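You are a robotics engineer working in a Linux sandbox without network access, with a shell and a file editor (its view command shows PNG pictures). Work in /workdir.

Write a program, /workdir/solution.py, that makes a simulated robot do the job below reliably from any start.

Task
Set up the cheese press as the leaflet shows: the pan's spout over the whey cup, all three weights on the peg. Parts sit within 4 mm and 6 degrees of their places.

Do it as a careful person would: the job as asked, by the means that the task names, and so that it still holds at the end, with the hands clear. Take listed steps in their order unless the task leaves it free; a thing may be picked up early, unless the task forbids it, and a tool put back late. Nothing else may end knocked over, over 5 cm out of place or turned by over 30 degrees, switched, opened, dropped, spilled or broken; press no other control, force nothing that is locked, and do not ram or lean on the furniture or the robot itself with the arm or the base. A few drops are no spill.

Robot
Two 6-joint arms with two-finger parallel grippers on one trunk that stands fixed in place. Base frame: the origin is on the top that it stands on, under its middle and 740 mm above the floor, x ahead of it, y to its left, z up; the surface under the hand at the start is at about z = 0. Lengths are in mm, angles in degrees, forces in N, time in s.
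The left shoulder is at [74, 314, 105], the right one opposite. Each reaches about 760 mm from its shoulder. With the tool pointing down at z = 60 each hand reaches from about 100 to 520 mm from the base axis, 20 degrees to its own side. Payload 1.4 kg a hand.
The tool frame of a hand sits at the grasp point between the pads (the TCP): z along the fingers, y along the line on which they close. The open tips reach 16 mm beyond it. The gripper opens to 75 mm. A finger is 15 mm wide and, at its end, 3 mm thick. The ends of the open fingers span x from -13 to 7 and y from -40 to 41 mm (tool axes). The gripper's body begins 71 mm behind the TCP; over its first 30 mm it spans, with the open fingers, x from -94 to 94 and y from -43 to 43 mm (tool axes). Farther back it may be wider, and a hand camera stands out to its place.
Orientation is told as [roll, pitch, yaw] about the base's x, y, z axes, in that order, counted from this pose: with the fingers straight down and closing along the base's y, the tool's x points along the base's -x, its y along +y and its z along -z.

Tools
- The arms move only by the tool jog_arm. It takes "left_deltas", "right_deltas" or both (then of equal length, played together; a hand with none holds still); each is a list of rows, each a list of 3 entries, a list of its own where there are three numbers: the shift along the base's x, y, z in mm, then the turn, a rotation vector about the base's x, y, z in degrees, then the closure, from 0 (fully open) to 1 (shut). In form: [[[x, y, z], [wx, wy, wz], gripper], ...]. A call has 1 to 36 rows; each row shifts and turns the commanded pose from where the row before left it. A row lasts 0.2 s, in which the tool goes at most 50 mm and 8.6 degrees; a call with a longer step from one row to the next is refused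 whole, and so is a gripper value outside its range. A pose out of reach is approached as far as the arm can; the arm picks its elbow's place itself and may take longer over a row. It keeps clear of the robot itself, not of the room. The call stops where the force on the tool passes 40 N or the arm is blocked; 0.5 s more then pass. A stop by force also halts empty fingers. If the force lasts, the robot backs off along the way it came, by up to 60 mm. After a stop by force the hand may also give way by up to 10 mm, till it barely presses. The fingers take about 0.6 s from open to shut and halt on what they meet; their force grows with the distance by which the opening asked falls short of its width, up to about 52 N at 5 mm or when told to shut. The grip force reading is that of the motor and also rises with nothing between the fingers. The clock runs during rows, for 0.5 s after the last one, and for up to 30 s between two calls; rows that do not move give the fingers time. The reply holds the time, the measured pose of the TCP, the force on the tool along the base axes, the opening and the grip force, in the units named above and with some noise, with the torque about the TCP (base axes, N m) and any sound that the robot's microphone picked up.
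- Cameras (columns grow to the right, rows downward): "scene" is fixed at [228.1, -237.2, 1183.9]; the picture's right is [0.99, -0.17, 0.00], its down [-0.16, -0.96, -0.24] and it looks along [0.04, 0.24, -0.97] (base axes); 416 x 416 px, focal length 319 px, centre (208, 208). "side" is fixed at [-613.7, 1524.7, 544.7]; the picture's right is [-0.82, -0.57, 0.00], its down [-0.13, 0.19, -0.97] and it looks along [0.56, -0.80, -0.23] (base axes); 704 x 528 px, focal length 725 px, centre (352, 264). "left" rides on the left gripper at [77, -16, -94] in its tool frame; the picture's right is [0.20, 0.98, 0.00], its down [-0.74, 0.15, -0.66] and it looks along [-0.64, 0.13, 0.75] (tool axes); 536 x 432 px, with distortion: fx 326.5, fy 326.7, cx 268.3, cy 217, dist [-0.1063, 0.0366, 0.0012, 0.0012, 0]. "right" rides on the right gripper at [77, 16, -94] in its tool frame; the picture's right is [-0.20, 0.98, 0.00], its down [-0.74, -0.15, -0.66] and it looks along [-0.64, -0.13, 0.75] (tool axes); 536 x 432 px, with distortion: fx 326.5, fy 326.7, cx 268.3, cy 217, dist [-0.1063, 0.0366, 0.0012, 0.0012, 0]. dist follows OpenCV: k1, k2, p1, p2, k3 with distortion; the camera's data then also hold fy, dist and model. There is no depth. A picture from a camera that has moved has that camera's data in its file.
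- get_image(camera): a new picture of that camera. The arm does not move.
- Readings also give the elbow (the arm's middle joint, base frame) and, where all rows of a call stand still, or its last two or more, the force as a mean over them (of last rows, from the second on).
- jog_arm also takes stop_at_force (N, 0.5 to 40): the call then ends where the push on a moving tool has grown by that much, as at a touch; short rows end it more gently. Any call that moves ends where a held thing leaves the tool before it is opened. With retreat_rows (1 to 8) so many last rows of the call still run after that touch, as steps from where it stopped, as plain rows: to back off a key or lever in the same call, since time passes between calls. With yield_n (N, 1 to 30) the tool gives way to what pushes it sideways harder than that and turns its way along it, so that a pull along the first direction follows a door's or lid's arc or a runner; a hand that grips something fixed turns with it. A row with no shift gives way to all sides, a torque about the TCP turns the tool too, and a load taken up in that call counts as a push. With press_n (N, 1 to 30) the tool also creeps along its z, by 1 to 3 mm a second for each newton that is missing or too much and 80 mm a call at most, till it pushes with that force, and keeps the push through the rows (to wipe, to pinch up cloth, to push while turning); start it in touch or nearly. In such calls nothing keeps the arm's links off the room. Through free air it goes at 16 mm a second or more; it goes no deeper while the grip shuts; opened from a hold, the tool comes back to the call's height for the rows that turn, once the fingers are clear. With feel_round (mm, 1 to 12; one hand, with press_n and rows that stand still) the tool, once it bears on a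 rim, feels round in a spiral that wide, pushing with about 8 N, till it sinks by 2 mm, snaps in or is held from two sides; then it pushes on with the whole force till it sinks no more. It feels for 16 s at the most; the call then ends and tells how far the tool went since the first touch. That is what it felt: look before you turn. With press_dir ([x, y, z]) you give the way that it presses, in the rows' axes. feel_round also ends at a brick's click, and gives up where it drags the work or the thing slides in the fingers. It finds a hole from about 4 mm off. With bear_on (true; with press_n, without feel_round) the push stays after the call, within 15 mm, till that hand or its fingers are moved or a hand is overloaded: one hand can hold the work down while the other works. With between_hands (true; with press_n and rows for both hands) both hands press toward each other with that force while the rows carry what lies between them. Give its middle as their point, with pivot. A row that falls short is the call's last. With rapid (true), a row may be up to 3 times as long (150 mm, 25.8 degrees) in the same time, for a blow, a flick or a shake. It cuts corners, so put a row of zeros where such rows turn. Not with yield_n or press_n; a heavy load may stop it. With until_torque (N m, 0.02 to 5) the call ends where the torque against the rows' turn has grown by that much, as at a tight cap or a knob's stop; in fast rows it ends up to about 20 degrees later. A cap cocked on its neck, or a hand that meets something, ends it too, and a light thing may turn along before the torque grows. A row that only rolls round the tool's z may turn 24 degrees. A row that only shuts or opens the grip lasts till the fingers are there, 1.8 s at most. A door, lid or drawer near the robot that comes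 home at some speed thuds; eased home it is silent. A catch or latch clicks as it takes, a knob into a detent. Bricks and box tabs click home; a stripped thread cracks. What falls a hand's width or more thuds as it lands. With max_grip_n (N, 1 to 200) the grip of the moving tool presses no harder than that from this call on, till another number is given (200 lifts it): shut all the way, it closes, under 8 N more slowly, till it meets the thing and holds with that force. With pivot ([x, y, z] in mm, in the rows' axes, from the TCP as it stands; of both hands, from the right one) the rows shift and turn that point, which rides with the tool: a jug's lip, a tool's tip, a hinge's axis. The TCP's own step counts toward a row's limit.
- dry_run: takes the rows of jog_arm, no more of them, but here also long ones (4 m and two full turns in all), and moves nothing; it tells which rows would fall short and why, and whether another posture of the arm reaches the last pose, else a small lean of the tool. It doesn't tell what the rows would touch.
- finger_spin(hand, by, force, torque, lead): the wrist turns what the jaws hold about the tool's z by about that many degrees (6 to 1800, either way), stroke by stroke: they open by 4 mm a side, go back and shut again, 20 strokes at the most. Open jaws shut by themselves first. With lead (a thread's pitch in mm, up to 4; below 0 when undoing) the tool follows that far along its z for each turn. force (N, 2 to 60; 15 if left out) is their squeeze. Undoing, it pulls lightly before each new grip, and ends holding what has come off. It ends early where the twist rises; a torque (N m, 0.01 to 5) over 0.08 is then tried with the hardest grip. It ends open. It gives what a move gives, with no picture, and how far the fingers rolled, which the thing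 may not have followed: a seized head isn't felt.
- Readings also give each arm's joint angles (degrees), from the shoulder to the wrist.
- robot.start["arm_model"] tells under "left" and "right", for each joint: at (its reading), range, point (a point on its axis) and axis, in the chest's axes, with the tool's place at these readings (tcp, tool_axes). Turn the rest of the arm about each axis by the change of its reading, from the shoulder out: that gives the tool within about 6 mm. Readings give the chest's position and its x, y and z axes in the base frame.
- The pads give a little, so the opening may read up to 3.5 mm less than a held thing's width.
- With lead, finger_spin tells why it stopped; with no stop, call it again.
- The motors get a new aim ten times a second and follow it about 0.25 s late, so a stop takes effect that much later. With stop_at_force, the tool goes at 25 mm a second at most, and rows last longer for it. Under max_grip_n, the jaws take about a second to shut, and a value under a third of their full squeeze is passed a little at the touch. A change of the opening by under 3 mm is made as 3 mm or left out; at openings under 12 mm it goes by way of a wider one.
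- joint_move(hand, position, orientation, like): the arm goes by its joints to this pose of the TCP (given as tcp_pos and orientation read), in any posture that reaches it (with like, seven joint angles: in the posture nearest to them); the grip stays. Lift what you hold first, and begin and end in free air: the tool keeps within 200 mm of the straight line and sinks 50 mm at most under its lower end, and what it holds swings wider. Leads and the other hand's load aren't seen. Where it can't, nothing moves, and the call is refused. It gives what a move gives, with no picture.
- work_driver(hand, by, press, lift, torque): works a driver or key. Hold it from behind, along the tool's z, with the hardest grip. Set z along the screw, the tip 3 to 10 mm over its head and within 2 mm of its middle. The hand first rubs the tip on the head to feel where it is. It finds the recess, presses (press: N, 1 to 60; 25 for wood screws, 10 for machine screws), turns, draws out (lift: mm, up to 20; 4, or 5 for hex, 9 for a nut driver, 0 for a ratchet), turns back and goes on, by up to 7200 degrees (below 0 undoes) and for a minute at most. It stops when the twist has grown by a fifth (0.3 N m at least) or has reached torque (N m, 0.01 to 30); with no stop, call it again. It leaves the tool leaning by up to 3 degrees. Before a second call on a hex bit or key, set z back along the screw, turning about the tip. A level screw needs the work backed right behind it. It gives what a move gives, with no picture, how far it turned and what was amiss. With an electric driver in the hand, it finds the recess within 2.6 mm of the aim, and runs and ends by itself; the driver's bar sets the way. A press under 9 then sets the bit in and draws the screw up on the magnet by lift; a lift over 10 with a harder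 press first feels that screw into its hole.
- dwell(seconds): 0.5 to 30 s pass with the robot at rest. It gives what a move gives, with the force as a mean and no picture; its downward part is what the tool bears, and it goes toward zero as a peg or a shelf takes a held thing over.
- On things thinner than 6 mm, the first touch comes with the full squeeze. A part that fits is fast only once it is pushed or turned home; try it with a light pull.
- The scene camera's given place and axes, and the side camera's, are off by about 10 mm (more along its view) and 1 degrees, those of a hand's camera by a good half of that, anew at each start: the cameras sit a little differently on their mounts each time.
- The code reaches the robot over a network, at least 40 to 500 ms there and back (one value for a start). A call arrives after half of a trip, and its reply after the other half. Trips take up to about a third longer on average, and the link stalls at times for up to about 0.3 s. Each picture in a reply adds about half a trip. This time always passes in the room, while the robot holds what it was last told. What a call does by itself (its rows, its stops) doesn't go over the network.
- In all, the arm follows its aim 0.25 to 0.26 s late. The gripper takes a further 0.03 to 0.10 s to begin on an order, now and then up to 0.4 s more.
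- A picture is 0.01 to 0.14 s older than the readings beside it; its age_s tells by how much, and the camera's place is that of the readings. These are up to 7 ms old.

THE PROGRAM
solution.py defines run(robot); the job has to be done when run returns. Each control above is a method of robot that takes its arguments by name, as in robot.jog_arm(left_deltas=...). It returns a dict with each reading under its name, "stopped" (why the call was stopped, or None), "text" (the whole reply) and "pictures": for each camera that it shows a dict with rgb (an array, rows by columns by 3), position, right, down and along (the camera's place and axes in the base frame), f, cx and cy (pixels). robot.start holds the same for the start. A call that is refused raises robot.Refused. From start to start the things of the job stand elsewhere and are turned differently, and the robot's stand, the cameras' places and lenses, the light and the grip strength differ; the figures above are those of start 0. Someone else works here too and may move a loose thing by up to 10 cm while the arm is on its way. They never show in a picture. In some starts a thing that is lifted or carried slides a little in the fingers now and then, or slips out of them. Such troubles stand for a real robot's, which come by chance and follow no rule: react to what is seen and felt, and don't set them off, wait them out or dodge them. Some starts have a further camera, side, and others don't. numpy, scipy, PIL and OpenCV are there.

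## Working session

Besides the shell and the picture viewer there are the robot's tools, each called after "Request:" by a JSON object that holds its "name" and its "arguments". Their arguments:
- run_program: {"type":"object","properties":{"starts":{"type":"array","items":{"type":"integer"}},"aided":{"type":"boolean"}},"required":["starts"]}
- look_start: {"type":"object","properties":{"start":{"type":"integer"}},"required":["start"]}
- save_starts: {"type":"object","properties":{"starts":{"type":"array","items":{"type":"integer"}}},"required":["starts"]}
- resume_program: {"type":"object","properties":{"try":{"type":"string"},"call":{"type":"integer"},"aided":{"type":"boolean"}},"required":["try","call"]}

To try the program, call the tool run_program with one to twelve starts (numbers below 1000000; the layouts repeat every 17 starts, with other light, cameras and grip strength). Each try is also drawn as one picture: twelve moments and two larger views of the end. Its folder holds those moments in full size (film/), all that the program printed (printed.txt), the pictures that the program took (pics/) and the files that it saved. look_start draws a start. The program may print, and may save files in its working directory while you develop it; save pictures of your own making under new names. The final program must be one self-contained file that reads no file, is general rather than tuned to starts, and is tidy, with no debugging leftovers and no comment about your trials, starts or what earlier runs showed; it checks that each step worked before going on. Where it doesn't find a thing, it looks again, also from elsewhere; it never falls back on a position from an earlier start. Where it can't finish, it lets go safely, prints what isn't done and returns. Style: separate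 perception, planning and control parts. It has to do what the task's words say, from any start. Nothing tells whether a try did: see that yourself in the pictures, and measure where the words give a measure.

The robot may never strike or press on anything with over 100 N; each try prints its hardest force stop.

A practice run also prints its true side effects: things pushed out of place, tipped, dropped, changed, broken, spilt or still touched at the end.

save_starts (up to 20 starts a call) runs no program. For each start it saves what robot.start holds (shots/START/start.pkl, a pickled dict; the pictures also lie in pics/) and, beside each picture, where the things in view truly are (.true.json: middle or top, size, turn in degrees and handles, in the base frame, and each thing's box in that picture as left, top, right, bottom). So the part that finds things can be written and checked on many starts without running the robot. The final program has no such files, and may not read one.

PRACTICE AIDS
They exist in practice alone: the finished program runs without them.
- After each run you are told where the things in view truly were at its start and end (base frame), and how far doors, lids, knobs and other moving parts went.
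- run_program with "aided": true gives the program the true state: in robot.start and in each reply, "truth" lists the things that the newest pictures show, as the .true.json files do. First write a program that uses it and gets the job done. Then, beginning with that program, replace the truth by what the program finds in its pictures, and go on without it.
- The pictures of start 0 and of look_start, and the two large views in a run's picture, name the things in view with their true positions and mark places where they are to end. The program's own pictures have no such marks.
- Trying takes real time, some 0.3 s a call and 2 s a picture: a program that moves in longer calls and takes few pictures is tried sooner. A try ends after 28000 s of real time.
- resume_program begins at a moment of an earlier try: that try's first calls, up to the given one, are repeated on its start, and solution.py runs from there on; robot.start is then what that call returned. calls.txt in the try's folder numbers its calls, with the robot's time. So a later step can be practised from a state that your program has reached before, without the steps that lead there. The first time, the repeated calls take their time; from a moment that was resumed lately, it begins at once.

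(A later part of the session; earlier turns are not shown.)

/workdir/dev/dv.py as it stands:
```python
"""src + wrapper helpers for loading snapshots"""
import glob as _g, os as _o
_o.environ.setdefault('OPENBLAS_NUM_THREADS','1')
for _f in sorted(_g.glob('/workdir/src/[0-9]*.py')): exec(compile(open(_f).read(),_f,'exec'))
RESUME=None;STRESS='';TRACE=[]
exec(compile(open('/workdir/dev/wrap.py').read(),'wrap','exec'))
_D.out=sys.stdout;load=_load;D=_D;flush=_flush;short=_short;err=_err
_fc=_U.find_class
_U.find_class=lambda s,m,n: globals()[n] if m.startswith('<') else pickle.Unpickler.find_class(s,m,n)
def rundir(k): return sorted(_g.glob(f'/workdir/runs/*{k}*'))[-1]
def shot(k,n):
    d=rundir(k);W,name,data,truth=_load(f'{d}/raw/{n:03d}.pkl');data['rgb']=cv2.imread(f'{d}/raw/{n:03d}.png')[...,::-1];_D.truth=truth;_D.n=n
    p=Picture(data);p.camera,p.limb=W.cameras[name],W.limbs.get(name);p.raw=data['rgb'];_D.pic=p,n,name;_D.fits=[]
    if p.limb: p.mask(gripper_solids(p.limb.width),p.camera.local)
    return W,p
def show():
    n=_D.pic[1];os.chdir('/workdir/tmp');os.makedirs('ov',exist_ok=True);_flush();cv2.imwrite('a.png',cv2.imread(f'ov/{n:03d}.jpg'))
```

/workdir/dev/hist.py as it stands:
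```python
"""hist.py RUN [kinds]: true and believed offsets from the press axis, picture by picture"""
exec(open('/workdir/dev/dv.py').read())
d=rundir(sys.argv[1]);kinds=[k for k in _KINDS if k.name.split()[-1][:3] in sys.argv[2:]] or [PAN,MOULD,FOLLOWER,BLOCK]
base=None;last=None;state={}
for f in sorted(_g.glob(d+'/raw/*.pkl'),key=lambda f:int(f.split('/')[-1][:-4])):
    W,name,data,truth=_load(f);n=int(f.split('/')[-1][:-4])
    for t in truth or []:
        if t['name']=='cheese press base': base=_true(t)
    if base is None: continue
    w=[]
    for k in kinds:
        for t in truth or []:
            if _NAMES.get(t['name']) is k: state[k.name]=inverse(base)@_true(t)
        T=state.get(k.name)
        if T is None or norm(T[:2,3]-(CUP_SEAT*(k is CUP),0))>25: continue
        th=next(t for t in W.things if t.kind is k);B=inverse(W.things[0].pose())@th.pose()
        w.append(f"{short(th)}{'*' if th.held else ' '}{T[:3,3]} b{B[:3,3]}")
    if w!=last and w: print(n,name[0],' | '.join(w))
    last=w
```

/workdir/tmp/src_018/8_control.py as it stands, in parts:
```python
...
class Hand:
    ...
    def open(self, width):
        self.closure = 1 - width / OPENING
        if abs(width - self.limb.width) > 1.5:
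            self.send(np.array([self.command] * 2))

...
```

```bash
cd /workdir && python3 dev/hist.py 019_start204 mou fol blo | cut -c1-170 | tail -42 | head -36; grep -v spout runs/019_start204/out.txt | awk '/^place fol/{f=1} /^fit pos/{f=0} f' | grep -v ' mv ' | cut -c1-150 | head -60
```

```text
483 l mou [-0.1  1.9 56. ] b[-0.6  0.5 56.6] | fol [ -0.4   3.9 110.5] b[  0.5   3.4 111.7] | blo [ -0.4   3.9 122.5] b[ -1.    2.4 124.4]
496 l mou [-0.1  1.9 56. ] b[-0.6  0.6 56.6] | fol [ -0.4   3.9 110.5] b[  0.5   3.4 111.8] | blo [ -0.4   3.9 122.5] b[ -1.    2.5 124.4]
506 l mou [-0.1  1.9 56. ] b[-0.6  0.6 56.6] | fol [ -0.4   3.9 110.5] b[  0.5   3.4 111.8] | blo [ -0.4   3.9 122.5] b[ -0.9   2.5 124.4]
527 r mou [-0.1  1.9 56. ] b[-0.6  0.6 56.6] | fol [ -0.4   3.9 110.5] b[  0.5   3.5 111.8] | blo [ -0.4   3.9 122.5] b[ -0.9   2.6 124.4]
530 l mou [-0.1  1.9 56. ] b[-0.6  0.6 56.6] | fol [ -0.4   3.9 110.5] b[  0.5   3.5 111.8] | blo [ -0.4   3.9 122.5] b[ -0.9   2.7 124.4]
531 r mou [-0.1  1.9 56. ] b[-0.6  0.6 56.6] | fol [ -0.4   3.9 110.5] b[  0.5   3.5 111.8] | blo [ -0.4   3.9 122.5] b[ -0.9   2.7 124.5]
537 l mou [-0.1  1.9 56. ] b[-0.6  0.6 56.6] | fol [ -0.4   3.9 110.5] b[  0.5   3.5 111.7] | blo [ -0.4   3.9 122.5] b[ -0.9   2.7 124.5]
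538 r mou [-0.1  1.9 56. ] b[-0.6  0.6 56.6] | fol [ -0.4   3.9 110.5] b[  0.5   3.5 111.7] | blo [ -0.4   3.9 122.5] b[ -0.8   2.7 124.5]
542 l mou [-0.1  1.9 56. ] b[-0.6  0.7 56.6] | fol [ -0.4   3.9 110.5] b[  0.5   3.5 111.7] | blo [ -0.4   3.9 122.5] b[ -0.8   2.7 124.6]
561 r mou [-0.1  1.9 56. ] b[-0.6  0.7 56.5] | fol [ -0.4   3.9 110.5] b[  0.5   3.5 111.7] | blo [ -0.4   3.9 122.5] b[ -0.8   2.8 124.5]
564 l mou [-0.1  1.9 56. ] b[-0.6  0.7 56.6] | fol [ -0.4   3.9 110.5] b[  0.4   3.5 111.8] | blo [ -0.4   3.9 122.5] b[ -0.8   2.8 124.6]
565 r mou [-0.1  1.9 56. ] b[-0.6  0.7 56.6] | fol [ -0.4   3.9 110.5] b[  0.4   3.5 111.8] | blo [ -0.4   3.9 122.5] b[ -0.9   2.9 124.5]
568 l mou [-0.1  1.9 56. ] b[-0.6  0.7 56.6] | fol [ -0.4   3.9 110.5] b[  0.4   3.6 111.8] | blo [ -0.4   3.9 122.5] b[ -0.9   3.  124.6]
569 r mou [-0.1  1.9 56. ] b[-0.6  0.7 56.6] | fol [ -0.4   3.9 110.5] b[  0.4   3.6 111.8] | blo [ -0.4   3.9 122.5] b[ -1.    3.  124.6]
581 r mou [-0.1  1.9 56. ] b[-0.7  0.7 56.6] | fol [ -0.4   3.9 110.5] b[  0.4   3.5 111.8] | blo [ -0.4   3.9 122.5] b[ -1.    3.  124.6]
588 r mou [-0.1  1.9 56. ] b[-0.7  0.8 56.6] | fol [ -0.4   3.9 110.5] b[  0.4   3.6 111.8] | blo [ -0.4   3.9 122.5] b[ -1.    3.1 124.6]
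615 r mou [-0.1  1.9 56. ] b[-0.7  0.8 56.6] | fol [ -0.4   3.9 110.5] b[  0.4   3.6 111.8] | blo [ -0.4   3.9 122.5] b[ -1.1   3.1 124.6]
620 l mou [-0.1  1.9 56. ] b[-0.6  0.8 56.6] | fol [ -0.4   3.9 110.5] b[  0.4   3.6 111.8] | blo [ -0.4   3.9 122.5] b[ -1.    3.1 124.6]
639 r mou [-0.1  1.9 56. ] b[-0.6  0.8 56.5] | fol [ -0.4   3.9 110.5] b[  0.4   3.6 111.8] | blo [ -0.4   3.9 122.5] b[ -1.    3.1 124.6]
645 l mou [-0.1  1.9 56. ] b[-0.6  0.9 56.6] | fol [ -0.4   3.9 110.5] b[  0.4   3.6 111.8] | blo [ -0.4   3.9 122.5] b[ -1.    3.1 124.6]
646 r mou [-0.1  1.9 56. ] b[-0.6  0.8 56.5] | fol [ -0.4   3.9 110.5] b[  0.4   3.6 111.8] | blo [ -0.4   3.9 122.5] b[ -1.    3.1 124.6]
650 l mou [-0.1  1.9 56. ] b[-0.6  0.8 56.5] | fol [ -0.4   3.9 110.5] b[  0.4   3.6 111.8] | blo [ -0.4   3.9 122.5] b[ -1.    3.1 124.5]
674 l mou [-0.1  1.9 56. ] b[-0.6  0.9 56.6] | fol [ -0.4   3.9 110.5] b[  0.4   3.6 111.8] | blo [ -0.4   3.9 122.5] b[ -1.    3.1 124.5]
675 r mou [-0.1  1.9 56. ] b[-0.6  0.9 56.5] | fol [ -0.4   3.9 110.5] b[  0.4   3.6 111.8] | blo [ -0.4   3.9 122.5] b[ -1.    3.1 124.5]
676 l mou [-0.1  1.9 56. ] b[-0.6  0.9 56.6] | fol [ -0.4   3.9 110.5] b[  0.4   3.6 111.8] | blo [ -0.4   3.9 122.5] b[ -1.    3.1 124.6]
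677 r mou [-0.1  1.9 56. ] b[-0.6  0.9 56.6] | fol [ -0.4   3.9 110.5] b[  0.4   3.6 111.8] | blo [ -0.4   3.9 122.5] b[ -1.    3.1 124.5]
678 l mou [-0.1  1.9 56. ] b[-0.6  0.9 56.6] | fol [ -0.4   3.9 110.5] b[  0.4   3.6 111.8] | blo [ -0.4   3.9 122.5] b[ -1.    3.1 124.6]
694 l mou [-0.1  1.9 56. ] b[-0.6  0.9 56.6] | fol [ -0.4   3.9 110.5] b[  0.4   3.6 111.8] | blo [ -0.4   3.9 122.5] b[ -1.    3.2 124.6]
701 l mou [-0.1  1.9 56. ] b[-0.6  0.9 56.6] | fol [ -0.4   3.9 110.5] b[  0.4   3.7 111.8] | blo [ -0.4   3.9 122.5] b[ -1.    3.2 124.6]
750 l mou [-0.1  1.9 56. ] b[-0.6  0.9 56.6] | fol [  0.7   3.1 110.5] b[  0.4   3.7 111.8] | blo [ -0.4   3.9 122.5] b[ -1.    3.2 124.6]
771 l mou [-0.1  1.9 56. ] b[-0.7  0.9 56.6] | fol [  0.7   3.1 110.5] b[  0.4   3.8 111.8] | blo [ -0.4   3.9 122.5] b[ -1.    3.2 124.5]
780 l mou [-0.1  1.9 56. ] b[-0.7  0.9 56.6] | fol [  0.7   3.1 110.5] b[  0.4   3.8 111.8] | blo [ -0.4   3.9 122.5] b[ -1.    3.2 124.6]
800 l mou [-0.1  1.9 56. ] b[-0.7  1.  56.6] | fol [  0.7   3.1 110.5] b[  0.4   3.8 111.8] | blo [ -0.4   3.9 122.5] b[ -1.1   3.2 124.6]
801 r mou [-0.1  1.9 56. ] b[-0.7  1.  56.6] | fol [  0.7   3.1 110.5] b[  0.4   3.8 111.8] | blo [ -0.4   3.9 122.5] b[ -1.    3.2 124.6]
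810 l mou [-0.1  1.9 56. ] b[-0.7  1.  56.6] | fol [ -0.4   3.9 110.5] b[  0.4   3.8 111.8] | blo [ -0.4   3.9 122.5] b[ -1.    3.2 124.6]
811 r mou [-0.1  1.9 56. ] b[-0.7  0.9 56.6] | fol [ -0.4   3.9 110.5] b[  0.4   3.8 111.8] | blo [ -0.4   3.9 122.5] b[ -1.    3.2 124.6]
place fol #230 t289
line_up fol #232 t296
  doubt 2.36 z2.13
watch left #232 t296
  #236 open l (75,) -> w74.5 f0.1
  #237 see r: pan66/102d2[8,-5,1|1/0] fol63/287d0[10,-3,1|1/1] mou48/164d1[9,-3,0|0/0] pla71/93d1[18,-5,1|0/0] cup79/74d1[9,-7,-0|0/0] wei79/74d1[13,-
  #238 see l: bas66/156d3[9,-4,-0|0/0] pla99/76d0[17,-5,1|0/0] pan57/54d0[8,-4,1|1/0] fol55/57d1[10,-3,1|1/1] wei47/83d0[12,-4,2|11/12] wei60/110d1[12
  #241 see r: pan64/101d0[8,-4,1|1/0] fol62/287d0[9,-4,1|0/1] mou45/167d1[9,-3,0|0/0] pla72/93d1[17,-6,1|0/0] cup77/72d1[9,-7,-0|0/0] wei81/77d0[12,-4
  #242 see l: bas67/157d0[9,-4,-0|0/0] pla98/76d0[17,-6,1|0/0] pan55/54d0[8,-4,1|1/0] fol52/48d1[9,-4,1|0/1] wei45/81d0[12,-4,2|11/12] wei60/110d0[12,
  doubt 0.62 z0.52
lower fol #252 t318
  #263 see r: bas76/77d1[9,-4,-0|0/0] pan72/168d1[8,-4,1|1/0] mou48/299d1[9,-4,0|0/0] fol68/114d1[10,-2,0|0/1] pla64/65d2[17,-6,1|0/0] cup76/66d1[9,-7
  #264 see l: bas69/161d1[9,-4,-0|0/0] pla99/72d0[17,-6,1|0/0] pan54/55d0[8,-4,1|1/0] mou80/30d0[9,-4,0|0/0] wei48/80d0[12,-4,2|11/12] wei59/110d0[12,
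  #273 see r: bas79/84d0[9,-4,-0|0/0] pan70/172d0[8,-4,1|1/0] mou51/298d1[9,-5,1|0/0] fol64/123d1[10,-3,0|0/1] pla66/60d1[17,-6,1|0/0] cup76/76d0[9,-7
  #274 see l: bas68/162d0[9,-4,-0|0/0] pla99/71d0[17,-6,1|0/0] pan53/55d0[8,-4,1|1/0] mou80/33d0[9,-4,0|0/0] wei48/80d0[12,-4,2|11/12] wei59/110d0[12,
  #287 see r: bas72/90d1[9,-4,-0|0/0] pan74/175d0[8,-4,1|1/0] mou49/298d0[9,-3,0|0/0] fol64/112d1[10,-2,-0|0/1] pla67/64d0[17,-6,1|0/0] cup76/75d0[9,-
  #288 see l: bas68/163d0[9,-4,-0|0/0] pla99/71d0[17,-6,1|0/0] pan56/55d0[8,-4,1|1/0] mou81/31d0[9,-3,0|0/0] wei47/79d0[12,-4,2|11/12] wei57/111d0[12,
  lower misfit [1.1 0.3 0.2]
release fol bas #288 t342
  #291 open r (38,) -> w37.6 f0.1
  #294 see r: bas76/104d2[9,-4,-0|0/0] pan69/146d0[8,-4,1|1/0] mou58/260d0[10,-3,0|0/0] fol73/131d2[10,-2,-0|1/0] cup72/74d0[9,-7,-0|0/0] wei69/86d0[1
  #295 see l: bas68/163d0[9,-4,-0|0/0] pla99/71d0[17,-5,1|0/0] pan52/53d0[8,-4,1|1/0] mou87/54d0[9,-3,0|0/0] fol55/60d2[9,-4,0|1/0] wei51/79d0[12,-4,2
  fit misfit [0.8 0.6 0.6]
fit blo #295 t349
pick blo #295 t349
  #296 open r (75,) -> w74.7 f0.0
  #299 see r: blo73/137d2[-6,-8,-1|2/0]
  #302 see r: blo56/167d1[-6,-7,-1|2/0]
  #305 shut r (40,) -> w50.9 f36.3
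  #308 see r: blo70/115d4[-7,-6,1|1/0]
  move right goal [270.1 139.5 123. ] value 1.45 lean 40 grasp [ 0.  0. 29.] held [ 1.3 -1.3 26.6]
place blo #308 t365
line_up blo #310 t373
  doubt 2.25 z2.14
watch left #310 t373
  #312 open l (75,) -> w74.5 f0.2
  #313 see r: pan75/70d1[8,-4,1|1/0] fol64/145d1[9,-3,-0|1/0] mou58/196d1[10,-3,0|0/0] blo64/120d2[8,-5,2|1/1] wei80/71d0[12,-4,2|12/12] wei59/85d1[14
  #314 see l: bas58/208d8[9,-4,-0|0/0] mou77/86d0[9,-3,0|0/0] ~fol38/27d0[9,-3,-0|1/0] blo54/40d0[9,-5,2|1/1]
  #317 see r: pan66/89d1[8,-4,1|1/0] fol67/115d2[10,-3,-0|1/0] mou57/202d0[10,-3,0|0/0] blo66/129d0[9,-6,2|1/1] pla80/76d0[17,-5,1|0/0] cup73/63d0[9,-
  #318 see l: bas59/207d0[9,-4,-0|0/0] mou74/85d0[9,-3,0|0/0] blo52/38d1[9,-5,1|0/1]
  doubt 0.65 z0.57
lower blo #330 t388
  #343 see r: bas88/63d2[9,-3,-0|0/0] pan74/152d1[8,-3,1|1/0] mou48/249d0[10,-4,0|0/0] fol61/30d2[9,-4,1|1/0] blo60/92d0[9,-4,2|0/0] cup75/66d1[9,-6,-
  #344 see l: bas58/203d0[9,-3,-0|0/0] mou70/80d0[9,-4,0|0/0] blo47/37d0[9,-4,2|1/0]
  #361 see r: bas86/66d1[9,-3,-0|0/0] pan73/152d0[8,-3,0|1/0] mou46/248d0[9,-3,0|0/0] fol57/30d1[9,-4,1|1/0] blo59/94d0[9,-4,2|0/0] cup76/67d1[9,-6,-0
  #362 see l: bas58/202d0[9,-3,-0|0/0] mou69/80d0[9,-3,0|0/0] blo49/37d0[9,-5,2|0/0]
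  #379 see r: bas83/68d1[9,-3,-0|0/0] pan70/150d1[8,-4,0|1/0] mou45/245d0[9,-3,0|0/0] fol63/30d1[9,-3,1|1/0] blo57/93d1[10,-3,2|0/0] cup76/70d1[9,-6,-
  #380 see l: bas58/202d0[9,-3,-0|0/0] mou71/80d0[9,-3,0|0/0] blo49/37d1[10,-4,3|1/0]
  #399 see r: bas86/71d4[10,-2,-0|0/0] pan69/153d1[9,-3,0|1/0] mou45/247d1[9,-4,0|0/0] fol63/31d1[11,-3,1|1/0] blo53/99d0[10,-3,2|0/0] ~cup29/77d0[10,
  #400 see l: bas57/203d0[10,-2,-0|0/0] mou70/80d0[9,-4,0|0/0] blo50/38d1[10,-4,2|0/0]
  lower misfit [2.1 2.7 0.5]
release blo bas #400 t440
  #403 open r (68,) -> w67.7 f0.1
  #406 see r: bas67/101d3[10,-3,-0|0/0] pan70/136d0[9,-4,0|1/0] mou57/209d0[9,-4,0|0/0] blo48/158d2[9,-5,2|1/0] cup74/74d1[10,-6,-0|0/0] wei72/89d2[13
  #407 see l: bas61/220d1[10,-2,-0|0/0] mou78/93d0[9,-4,0|0/0] blo58/67d1[9,-4,2|1/0]
  fit misfit [2.2 1.6 0.9]
```

```bash
cd /workdir && grep -v spout runs/019_start204/out.txt | awk '/^lower blo/{f=1} /^release blo/{f=0} f' | cut -c1-120 | grep -v ' see ' | head -44; python3 - <<'EOF'
import re,glob,collections,numpy as np
S=collections.defaultdict(list)
for f in glob.glob('/workdir/runs/01[789]_start*/out.txt'):
    for l in open(f):
        if ' see ' not in l: continue
        for m in re.finditer(r'(~?)([a-z]{3})(W\d+>)?(\d+)/(\d+)d(\d+)\[(-?\d+),(-?\d+),(-?\d+)\|',l):
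            e=np.hypot(int(m[7]),int(m[8]));S[m[2]].append((int(m[4]),int(m[5]),e))
for k,v in S.items():
    v=np.array(v);ok=v[:,2]<24
    for lo,hi in ((50,100),(100,999)):
        s=(v[:,1]>=lo)&(v[:,1]<hi)
        g,b=v[s&ok,0],v[s&~ok,0]
        print(k,lo,'right n',len(g),'<20:',(g<20).sum(),'<30:',(g<30).sum(),'<40:',(g<40).sum(),'| wrong n',len(b),np.percentile(b,[10,50,90]) if len(b) else '')
EOF
```

```text
lower blo #330 t388
  #332 t390 mv r v4 n2 d6 to[272 142 172] off[-0.1  2.1  1.3] 0.7deg F[-1 -2 -1] 
  #334 t391 mv r v4 n2 d6 to[272 142 167] off[1.1 2.3 4.8] 1.0deg F[0 0 1] 
  #336 t393 mv r v4 n2 d7 to[272 142 166] off[ -1.6  -2.7 -12.8] 2.1deg F[0 0 0] 
  #338 t394 mv r v4 n2 d6 to[272 143 149] off[0.7 0.9 3.2] 0.2deg F[2 3 1] 
  #340 t396 mv r v4 n2 d3 to[272 143 149] off[1.  1.  2.3] 0.2deg F[2 3 4] 
  #342 t398 mv r v4 n8 d3 to[272 143 149] off[-0.7  1.5  0.7] 0.6deg F[-3 -5  3] 
  #346 t401 mv r v12 n1 d2 to[272 143 151] off[2.2 0.5 1.7] 0.5deg F[ 0  1 -1] 
  #348 t402 mv r v12 n1 d3 to[272 143 151] off[0.5 1.4 1.4] 0.3deg F[1 0 0] 
  #350 t403 mv r v12 n1 d2 to[272 143 151] off[2.1 0.3 1.5] 0.4deg F[-1 -2 -4] 
  #352 t404 mv r v12 n1 d3 to[272 143 151] off[0.4 1.2 1.4] 0.3deg F[0 1 0] 
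  #354 t406 mv r v4 n2 d4 to[272 143 149] off[0.2 1.2 3.8] 0.7deg F[-2 -4 -2] 
  #356 t407 mv r v4 n2 d4 to[272 143 149] off[0.8 0.7 2.8] 0.5deg F[-2 -2  4] 
  #358 t410 mv r v4 n8 d3 to[272 143 149] off[-0.5  1.3  2.1] 0.4deg F[-2 -5  5] 
  #360 t412 mv r v4 n8 d3 to[272 143 149] off[-0.3  1.2  1.5] 0.3deg F[-2 -5  7] 
  #364 t414 mv r v12 n1 d2 to[272 144 151] off[1.6 1.  2.2] 0.7deg F[2 5 2] 
  #366 t416 mv r v12 n1 d3 to[272 144 151] off[0.3 0.6 1.8] 0.4deg F[-1 -3 -2] 
  #368 t417 mv r v12 n1 d2 to[272 144 151] off[0.6 0.4 1.6] 0.3deg F[-2 -3 -1] 
  #370 t418 mv r v12 n1 d2 to[272 144 151] off[0.3 0.6 1.9] 0.3deg F[1 1 2] 
  #372 t419 mv r v4 n2 d4 to[272 144 149] off[0.2 0.5 3.7] 0.5deg F[-1 -4 -1] 
  #374 t421 mv r v4 n2 d4 to[272 144 149] off[-0.   0.7  3.2] 0.4deg F[1 0 6] 
  #376 t423 mv r v4 n8 d3 to[272 144 149] off[-0.7  1.1  2.5] 0.5deg F[-2 -5  4] 
  #378 t425 mv r v4 n8 d3 to[272 144 149] off[-0.8  1.4  1.8] 0.4deg F[-2 -5  7] 
  #382 t428 mv r v12 n1 d2 to[271 144 151] off[2.7 0.4 2.3] 0.6deg F[-1 -2 -2] 
  #384 t429 mv r v12 n1 d4 to[271 144 151] off[0.7 1.5 1.5] 0.4deg F[-1 -4  0] 
  #386 t430 mv r v12 n1 d2 to[271 144 151] off[1.  1.2 2.2] 0.5deg F[1 3 1] 
  #388 t432 mv r v12 n1 d3 to[271 144 151] off[0.9 0.9 1.7] 0.5deg F[-1 -5 -2] 
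  #390 t433 mv r v4 n2 d4 to[272 144 149] off[0.5 1.  4.8] 0.7deg F[-2 -5 -2] 
  #392 t435 mv r v4 n2 d5 to[272 144 149] off[0.3 1.3 3.5] 0.7deg F[0 0 6] 
  #394 t437 mv r v4 n8 d4 to[272 144 149] off[-0.3  1.2  2.9] 0.7deg F[-2 -5  4] 
  #396 t439 mv r v4 n8 d3 to[272 144 149] off[-1.1  1.7  2.1] 0.7deg F[-1 -4  7] 
  #398 t440 mv r v4 n2 d0 to[271 146 151] off[0.7 0.3 2.7] 0.6deg F[0 0 0] 
  lower misfit [2.1 2.7 0.5]
bas 50 right n 368 <20: 0 <30: 0 <40: 1 | wrong n 0 
bas 100 right n 2762 <20: 0 <30: 0 <40: 7 | wrong n 7 [12.8 18.  25.2]
pan 50 right n 540 <20: 0 <30: 7 <40: 23 | wrong n 5 [87.4 90.  90. ]
pan 100 right n 2102 <20: 1 <30: 2 <40: 11 | wrong n 42 [52.1 64.5 83. ]
wei 50 right n 1644 <20: 12 <30: 20 <40: 43 | wrong n 0 
wei 100 right n 2147 <20: 0 <30: 7 <40: 20 | wrong n 0 
blo 50 right n 754 <20: 1 <30: 6 <40: 28 | wrong n 49 [12. 29. 67.]
blo 100 right n 294 <20: 0 <30: 1 <40: 4 | wrong n 87 [46. 58. 70.]
cup 50 right n 705 <20: 0 <30: 2 <40: 4 | wrong n 28 [ 3.   5.5 20.3]
cup 100 right n 771 <20: 1 <30: 1 <40: 1 | wrong n 27 [4.6 7.  8. ]
fol 50 right n 277 <20: 0 <30: 4 <40: 8 | wrong n 0 
fol 100 right n 576 <20: 0 <30: 0 <40: 0 | wrong n 5 [ 6.  8. 76.]
mou 50 right n 491 <20: 1 <30: 1 <40: 8 | wrong n 3 [11.4 13.  26.6]
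mou 100 right n 1963 <20: 1 <30: 24 <40: 53 | wrong n 0 
pla 50 right n 205 <20: 0 <30: 0 <40: 0 | wrong n 0 
pla 100 right n 1218 <20: 0 <30: 0 <40: 0 | wrong n 0 
pos 50 right n 2850 <20: 0 <30: 0 <40: 2 | wrong n 3 [20.6 23.  59.8]
pos 100 right n 208 <20: 0 <30: 0 <40: 0 | wrong n 2 [7. 7. 7.]
```

```bash
cd /workdir && grep -A14 'STRESS drop' runs/019_start208/out.txt | cut -c1-210; grep -A14 'STRESS drop' runs/019_start209/out.txt | cut -c1-210;  grep -B1 'move left.*lean' runs/019_start207/out.txt | grep -A1 pos | cut -c1-200
```

```text
STRESS drop pos
  #453 open l (30,) -> w29.7 f0.0
  #455 shut l (30,) -> w14.5 f29.6
TROUBLE in pick: Stopped('injected slip') @['pick']
recover  #455 t558
place pos #456 t560
  #458 t564 mv l v26 n2 d258 to[441 174 223] off[ 8.2  2.1 17. ] 3.9deg F[0 1 5] 
line_up pos #458 t564
  doubt 9.56 z2.54
watch right #458 t564
  #460 t567 mv r v40 n1 d173 to[406  16 286] off[ 0.7 -1.9  1.7] 0.2deg F[-2 -2 -3] 
  #460 open r (75,) -> w75.0 f0.0
  #461 see l: pos61/66d12[4,-17,34|6/6]
  #462 see r: bas44/293d3[3,-8,0|0/0] pan71/135d1[3,-8,0|1/0] mou55/94d0[4,-9,-0|0/0] blo51/78d1[5,-9,1|2/0] cup77/103d0[-0,-8,1|0/0] pos69/54d0[2,-11,0|0/0] pos80/56d2[5,-17,34|5/6]
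  #464 t571 mv l v12 n3 d25 to[438 176 217] off[14.7  3.3 22.2] 6.1deg F[ 3 -1  6] 
STRESS drop pos
  #492 open l (30,) -> w29.7 f0.2
  #494 shut l (30,) -> w15.0 f26.5
TROUBLE in pick: Stopped('injected slip') @['pick']
recover  #494 t713
place pos #495 t715
  #497 t723 mv l v26 n3 d476 to[291 123 193] off[ 9.2  0.  22.6] 5.0deg F[2 1 7] 
line_up pos #497 t723
  doubt 7.82 z2.65
watch right #497 t723
  #499 t728 mv r v40 n2 d185 to[216  -4 274] off[ 1.9  0.9 -3.1] 0.4deg F[ 2  0 -2] 
  #499 open r (75,) -> w74.9 f0.1
  #500 see l: mou65/170d2[-4,-3,0|0/0] blo70/74d0[-4,-3,2|1/0] pos71/73d2[-8,-1,42|5/5]
  #501 see r: bas40/371d1[-4,-3,0|0/0] pan52/174d0[-3,-2,0|0/0] mou61/87d0[-4,-3,0|0/0] cup58/119d0[-4,-2,1|0/0] pos56/42d0[-7,-2,42|5/5] pos58/51d0[-4,-4,-1|0/0]
  #503 t733 mv l v12 n4 d32 to[290 124 186] off[18.1 -5.8 28.8] 7.6deg F[0 0 9] 
  #421 see l: pos70/69d3[-5,9,-0|1/0] pos63/89d1[-11,5,-1|2/0] pos56/99d1[-9,9,-1|1/0] pos65/97d1[-10,9,-0|1/0]
  move left goal [442.6 180.7  19.9] value 1.85 lean 50 grasp [  0.   0. 155.] held [ -1.    2.6 154.3]
--
  #503 see l: pos74/68d3[-7,8,-1|3/0] pos64/88d2[-11,8,-1|1/0] pos60/95d0[-12,7,-0|1/0]
  move left goal [420.3 304.4  19.9] value 2.13 lean 40 grasp [  0.   0. 155.] held [ -0.3   0.9 155.6]
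--
  #565 see l: pos71/73d1[-12,6,0|1/0] pos53/89d1[-13,6,-0|1/0]
  move left goal [301.6 155.   20.1] value 2.22 lean 50 grasp [  0.   0. 140.] held [ -0.4   0.1 139.5]
--
  #609 see l: pos76/70d0[-12,6,-1|2/0]
  move left goal [279.  276.6  20.1] value 2.30 lean 40 grasp [  0.   0. 125.] held [ -0.6   0.6 125. ]
--
  #841 see l: bas56/163d0[-5,5,0|0/0] ~pan29/89d0[-4,6,0|0/0] wei74/224d1[-10,5,1|1/1] pos83/55d1[-6,4,-0|0/0]
  move left goal [361.4 228.3 233.9] value 1.64 lean 40 grasp [ 0.  0. 21.] held [-0.5  0.4 20.1]
```

```bash
cd /workdir && cp runs/019_start207/ov/421.jpg tmp/1.jpg; python3 - <<'EOF'
import cv2,numpy as np
r='/workdir/runs/019_start'
ims=[cv2.imread(r+f) for f in ('207/ov/421.jpg','207/ov/609.jpg','208/ov/461.jpg','209/ov/500.jpg')]
ims=[cv2.resize(i,(670,540)) for i in ims]
cv2.imwrite('/workdir/tmp/a.png',np.vstack([np.hstack(ims[:2]),np.hstack(ims[2:])]))
EOF
```

```text
(no output)
```

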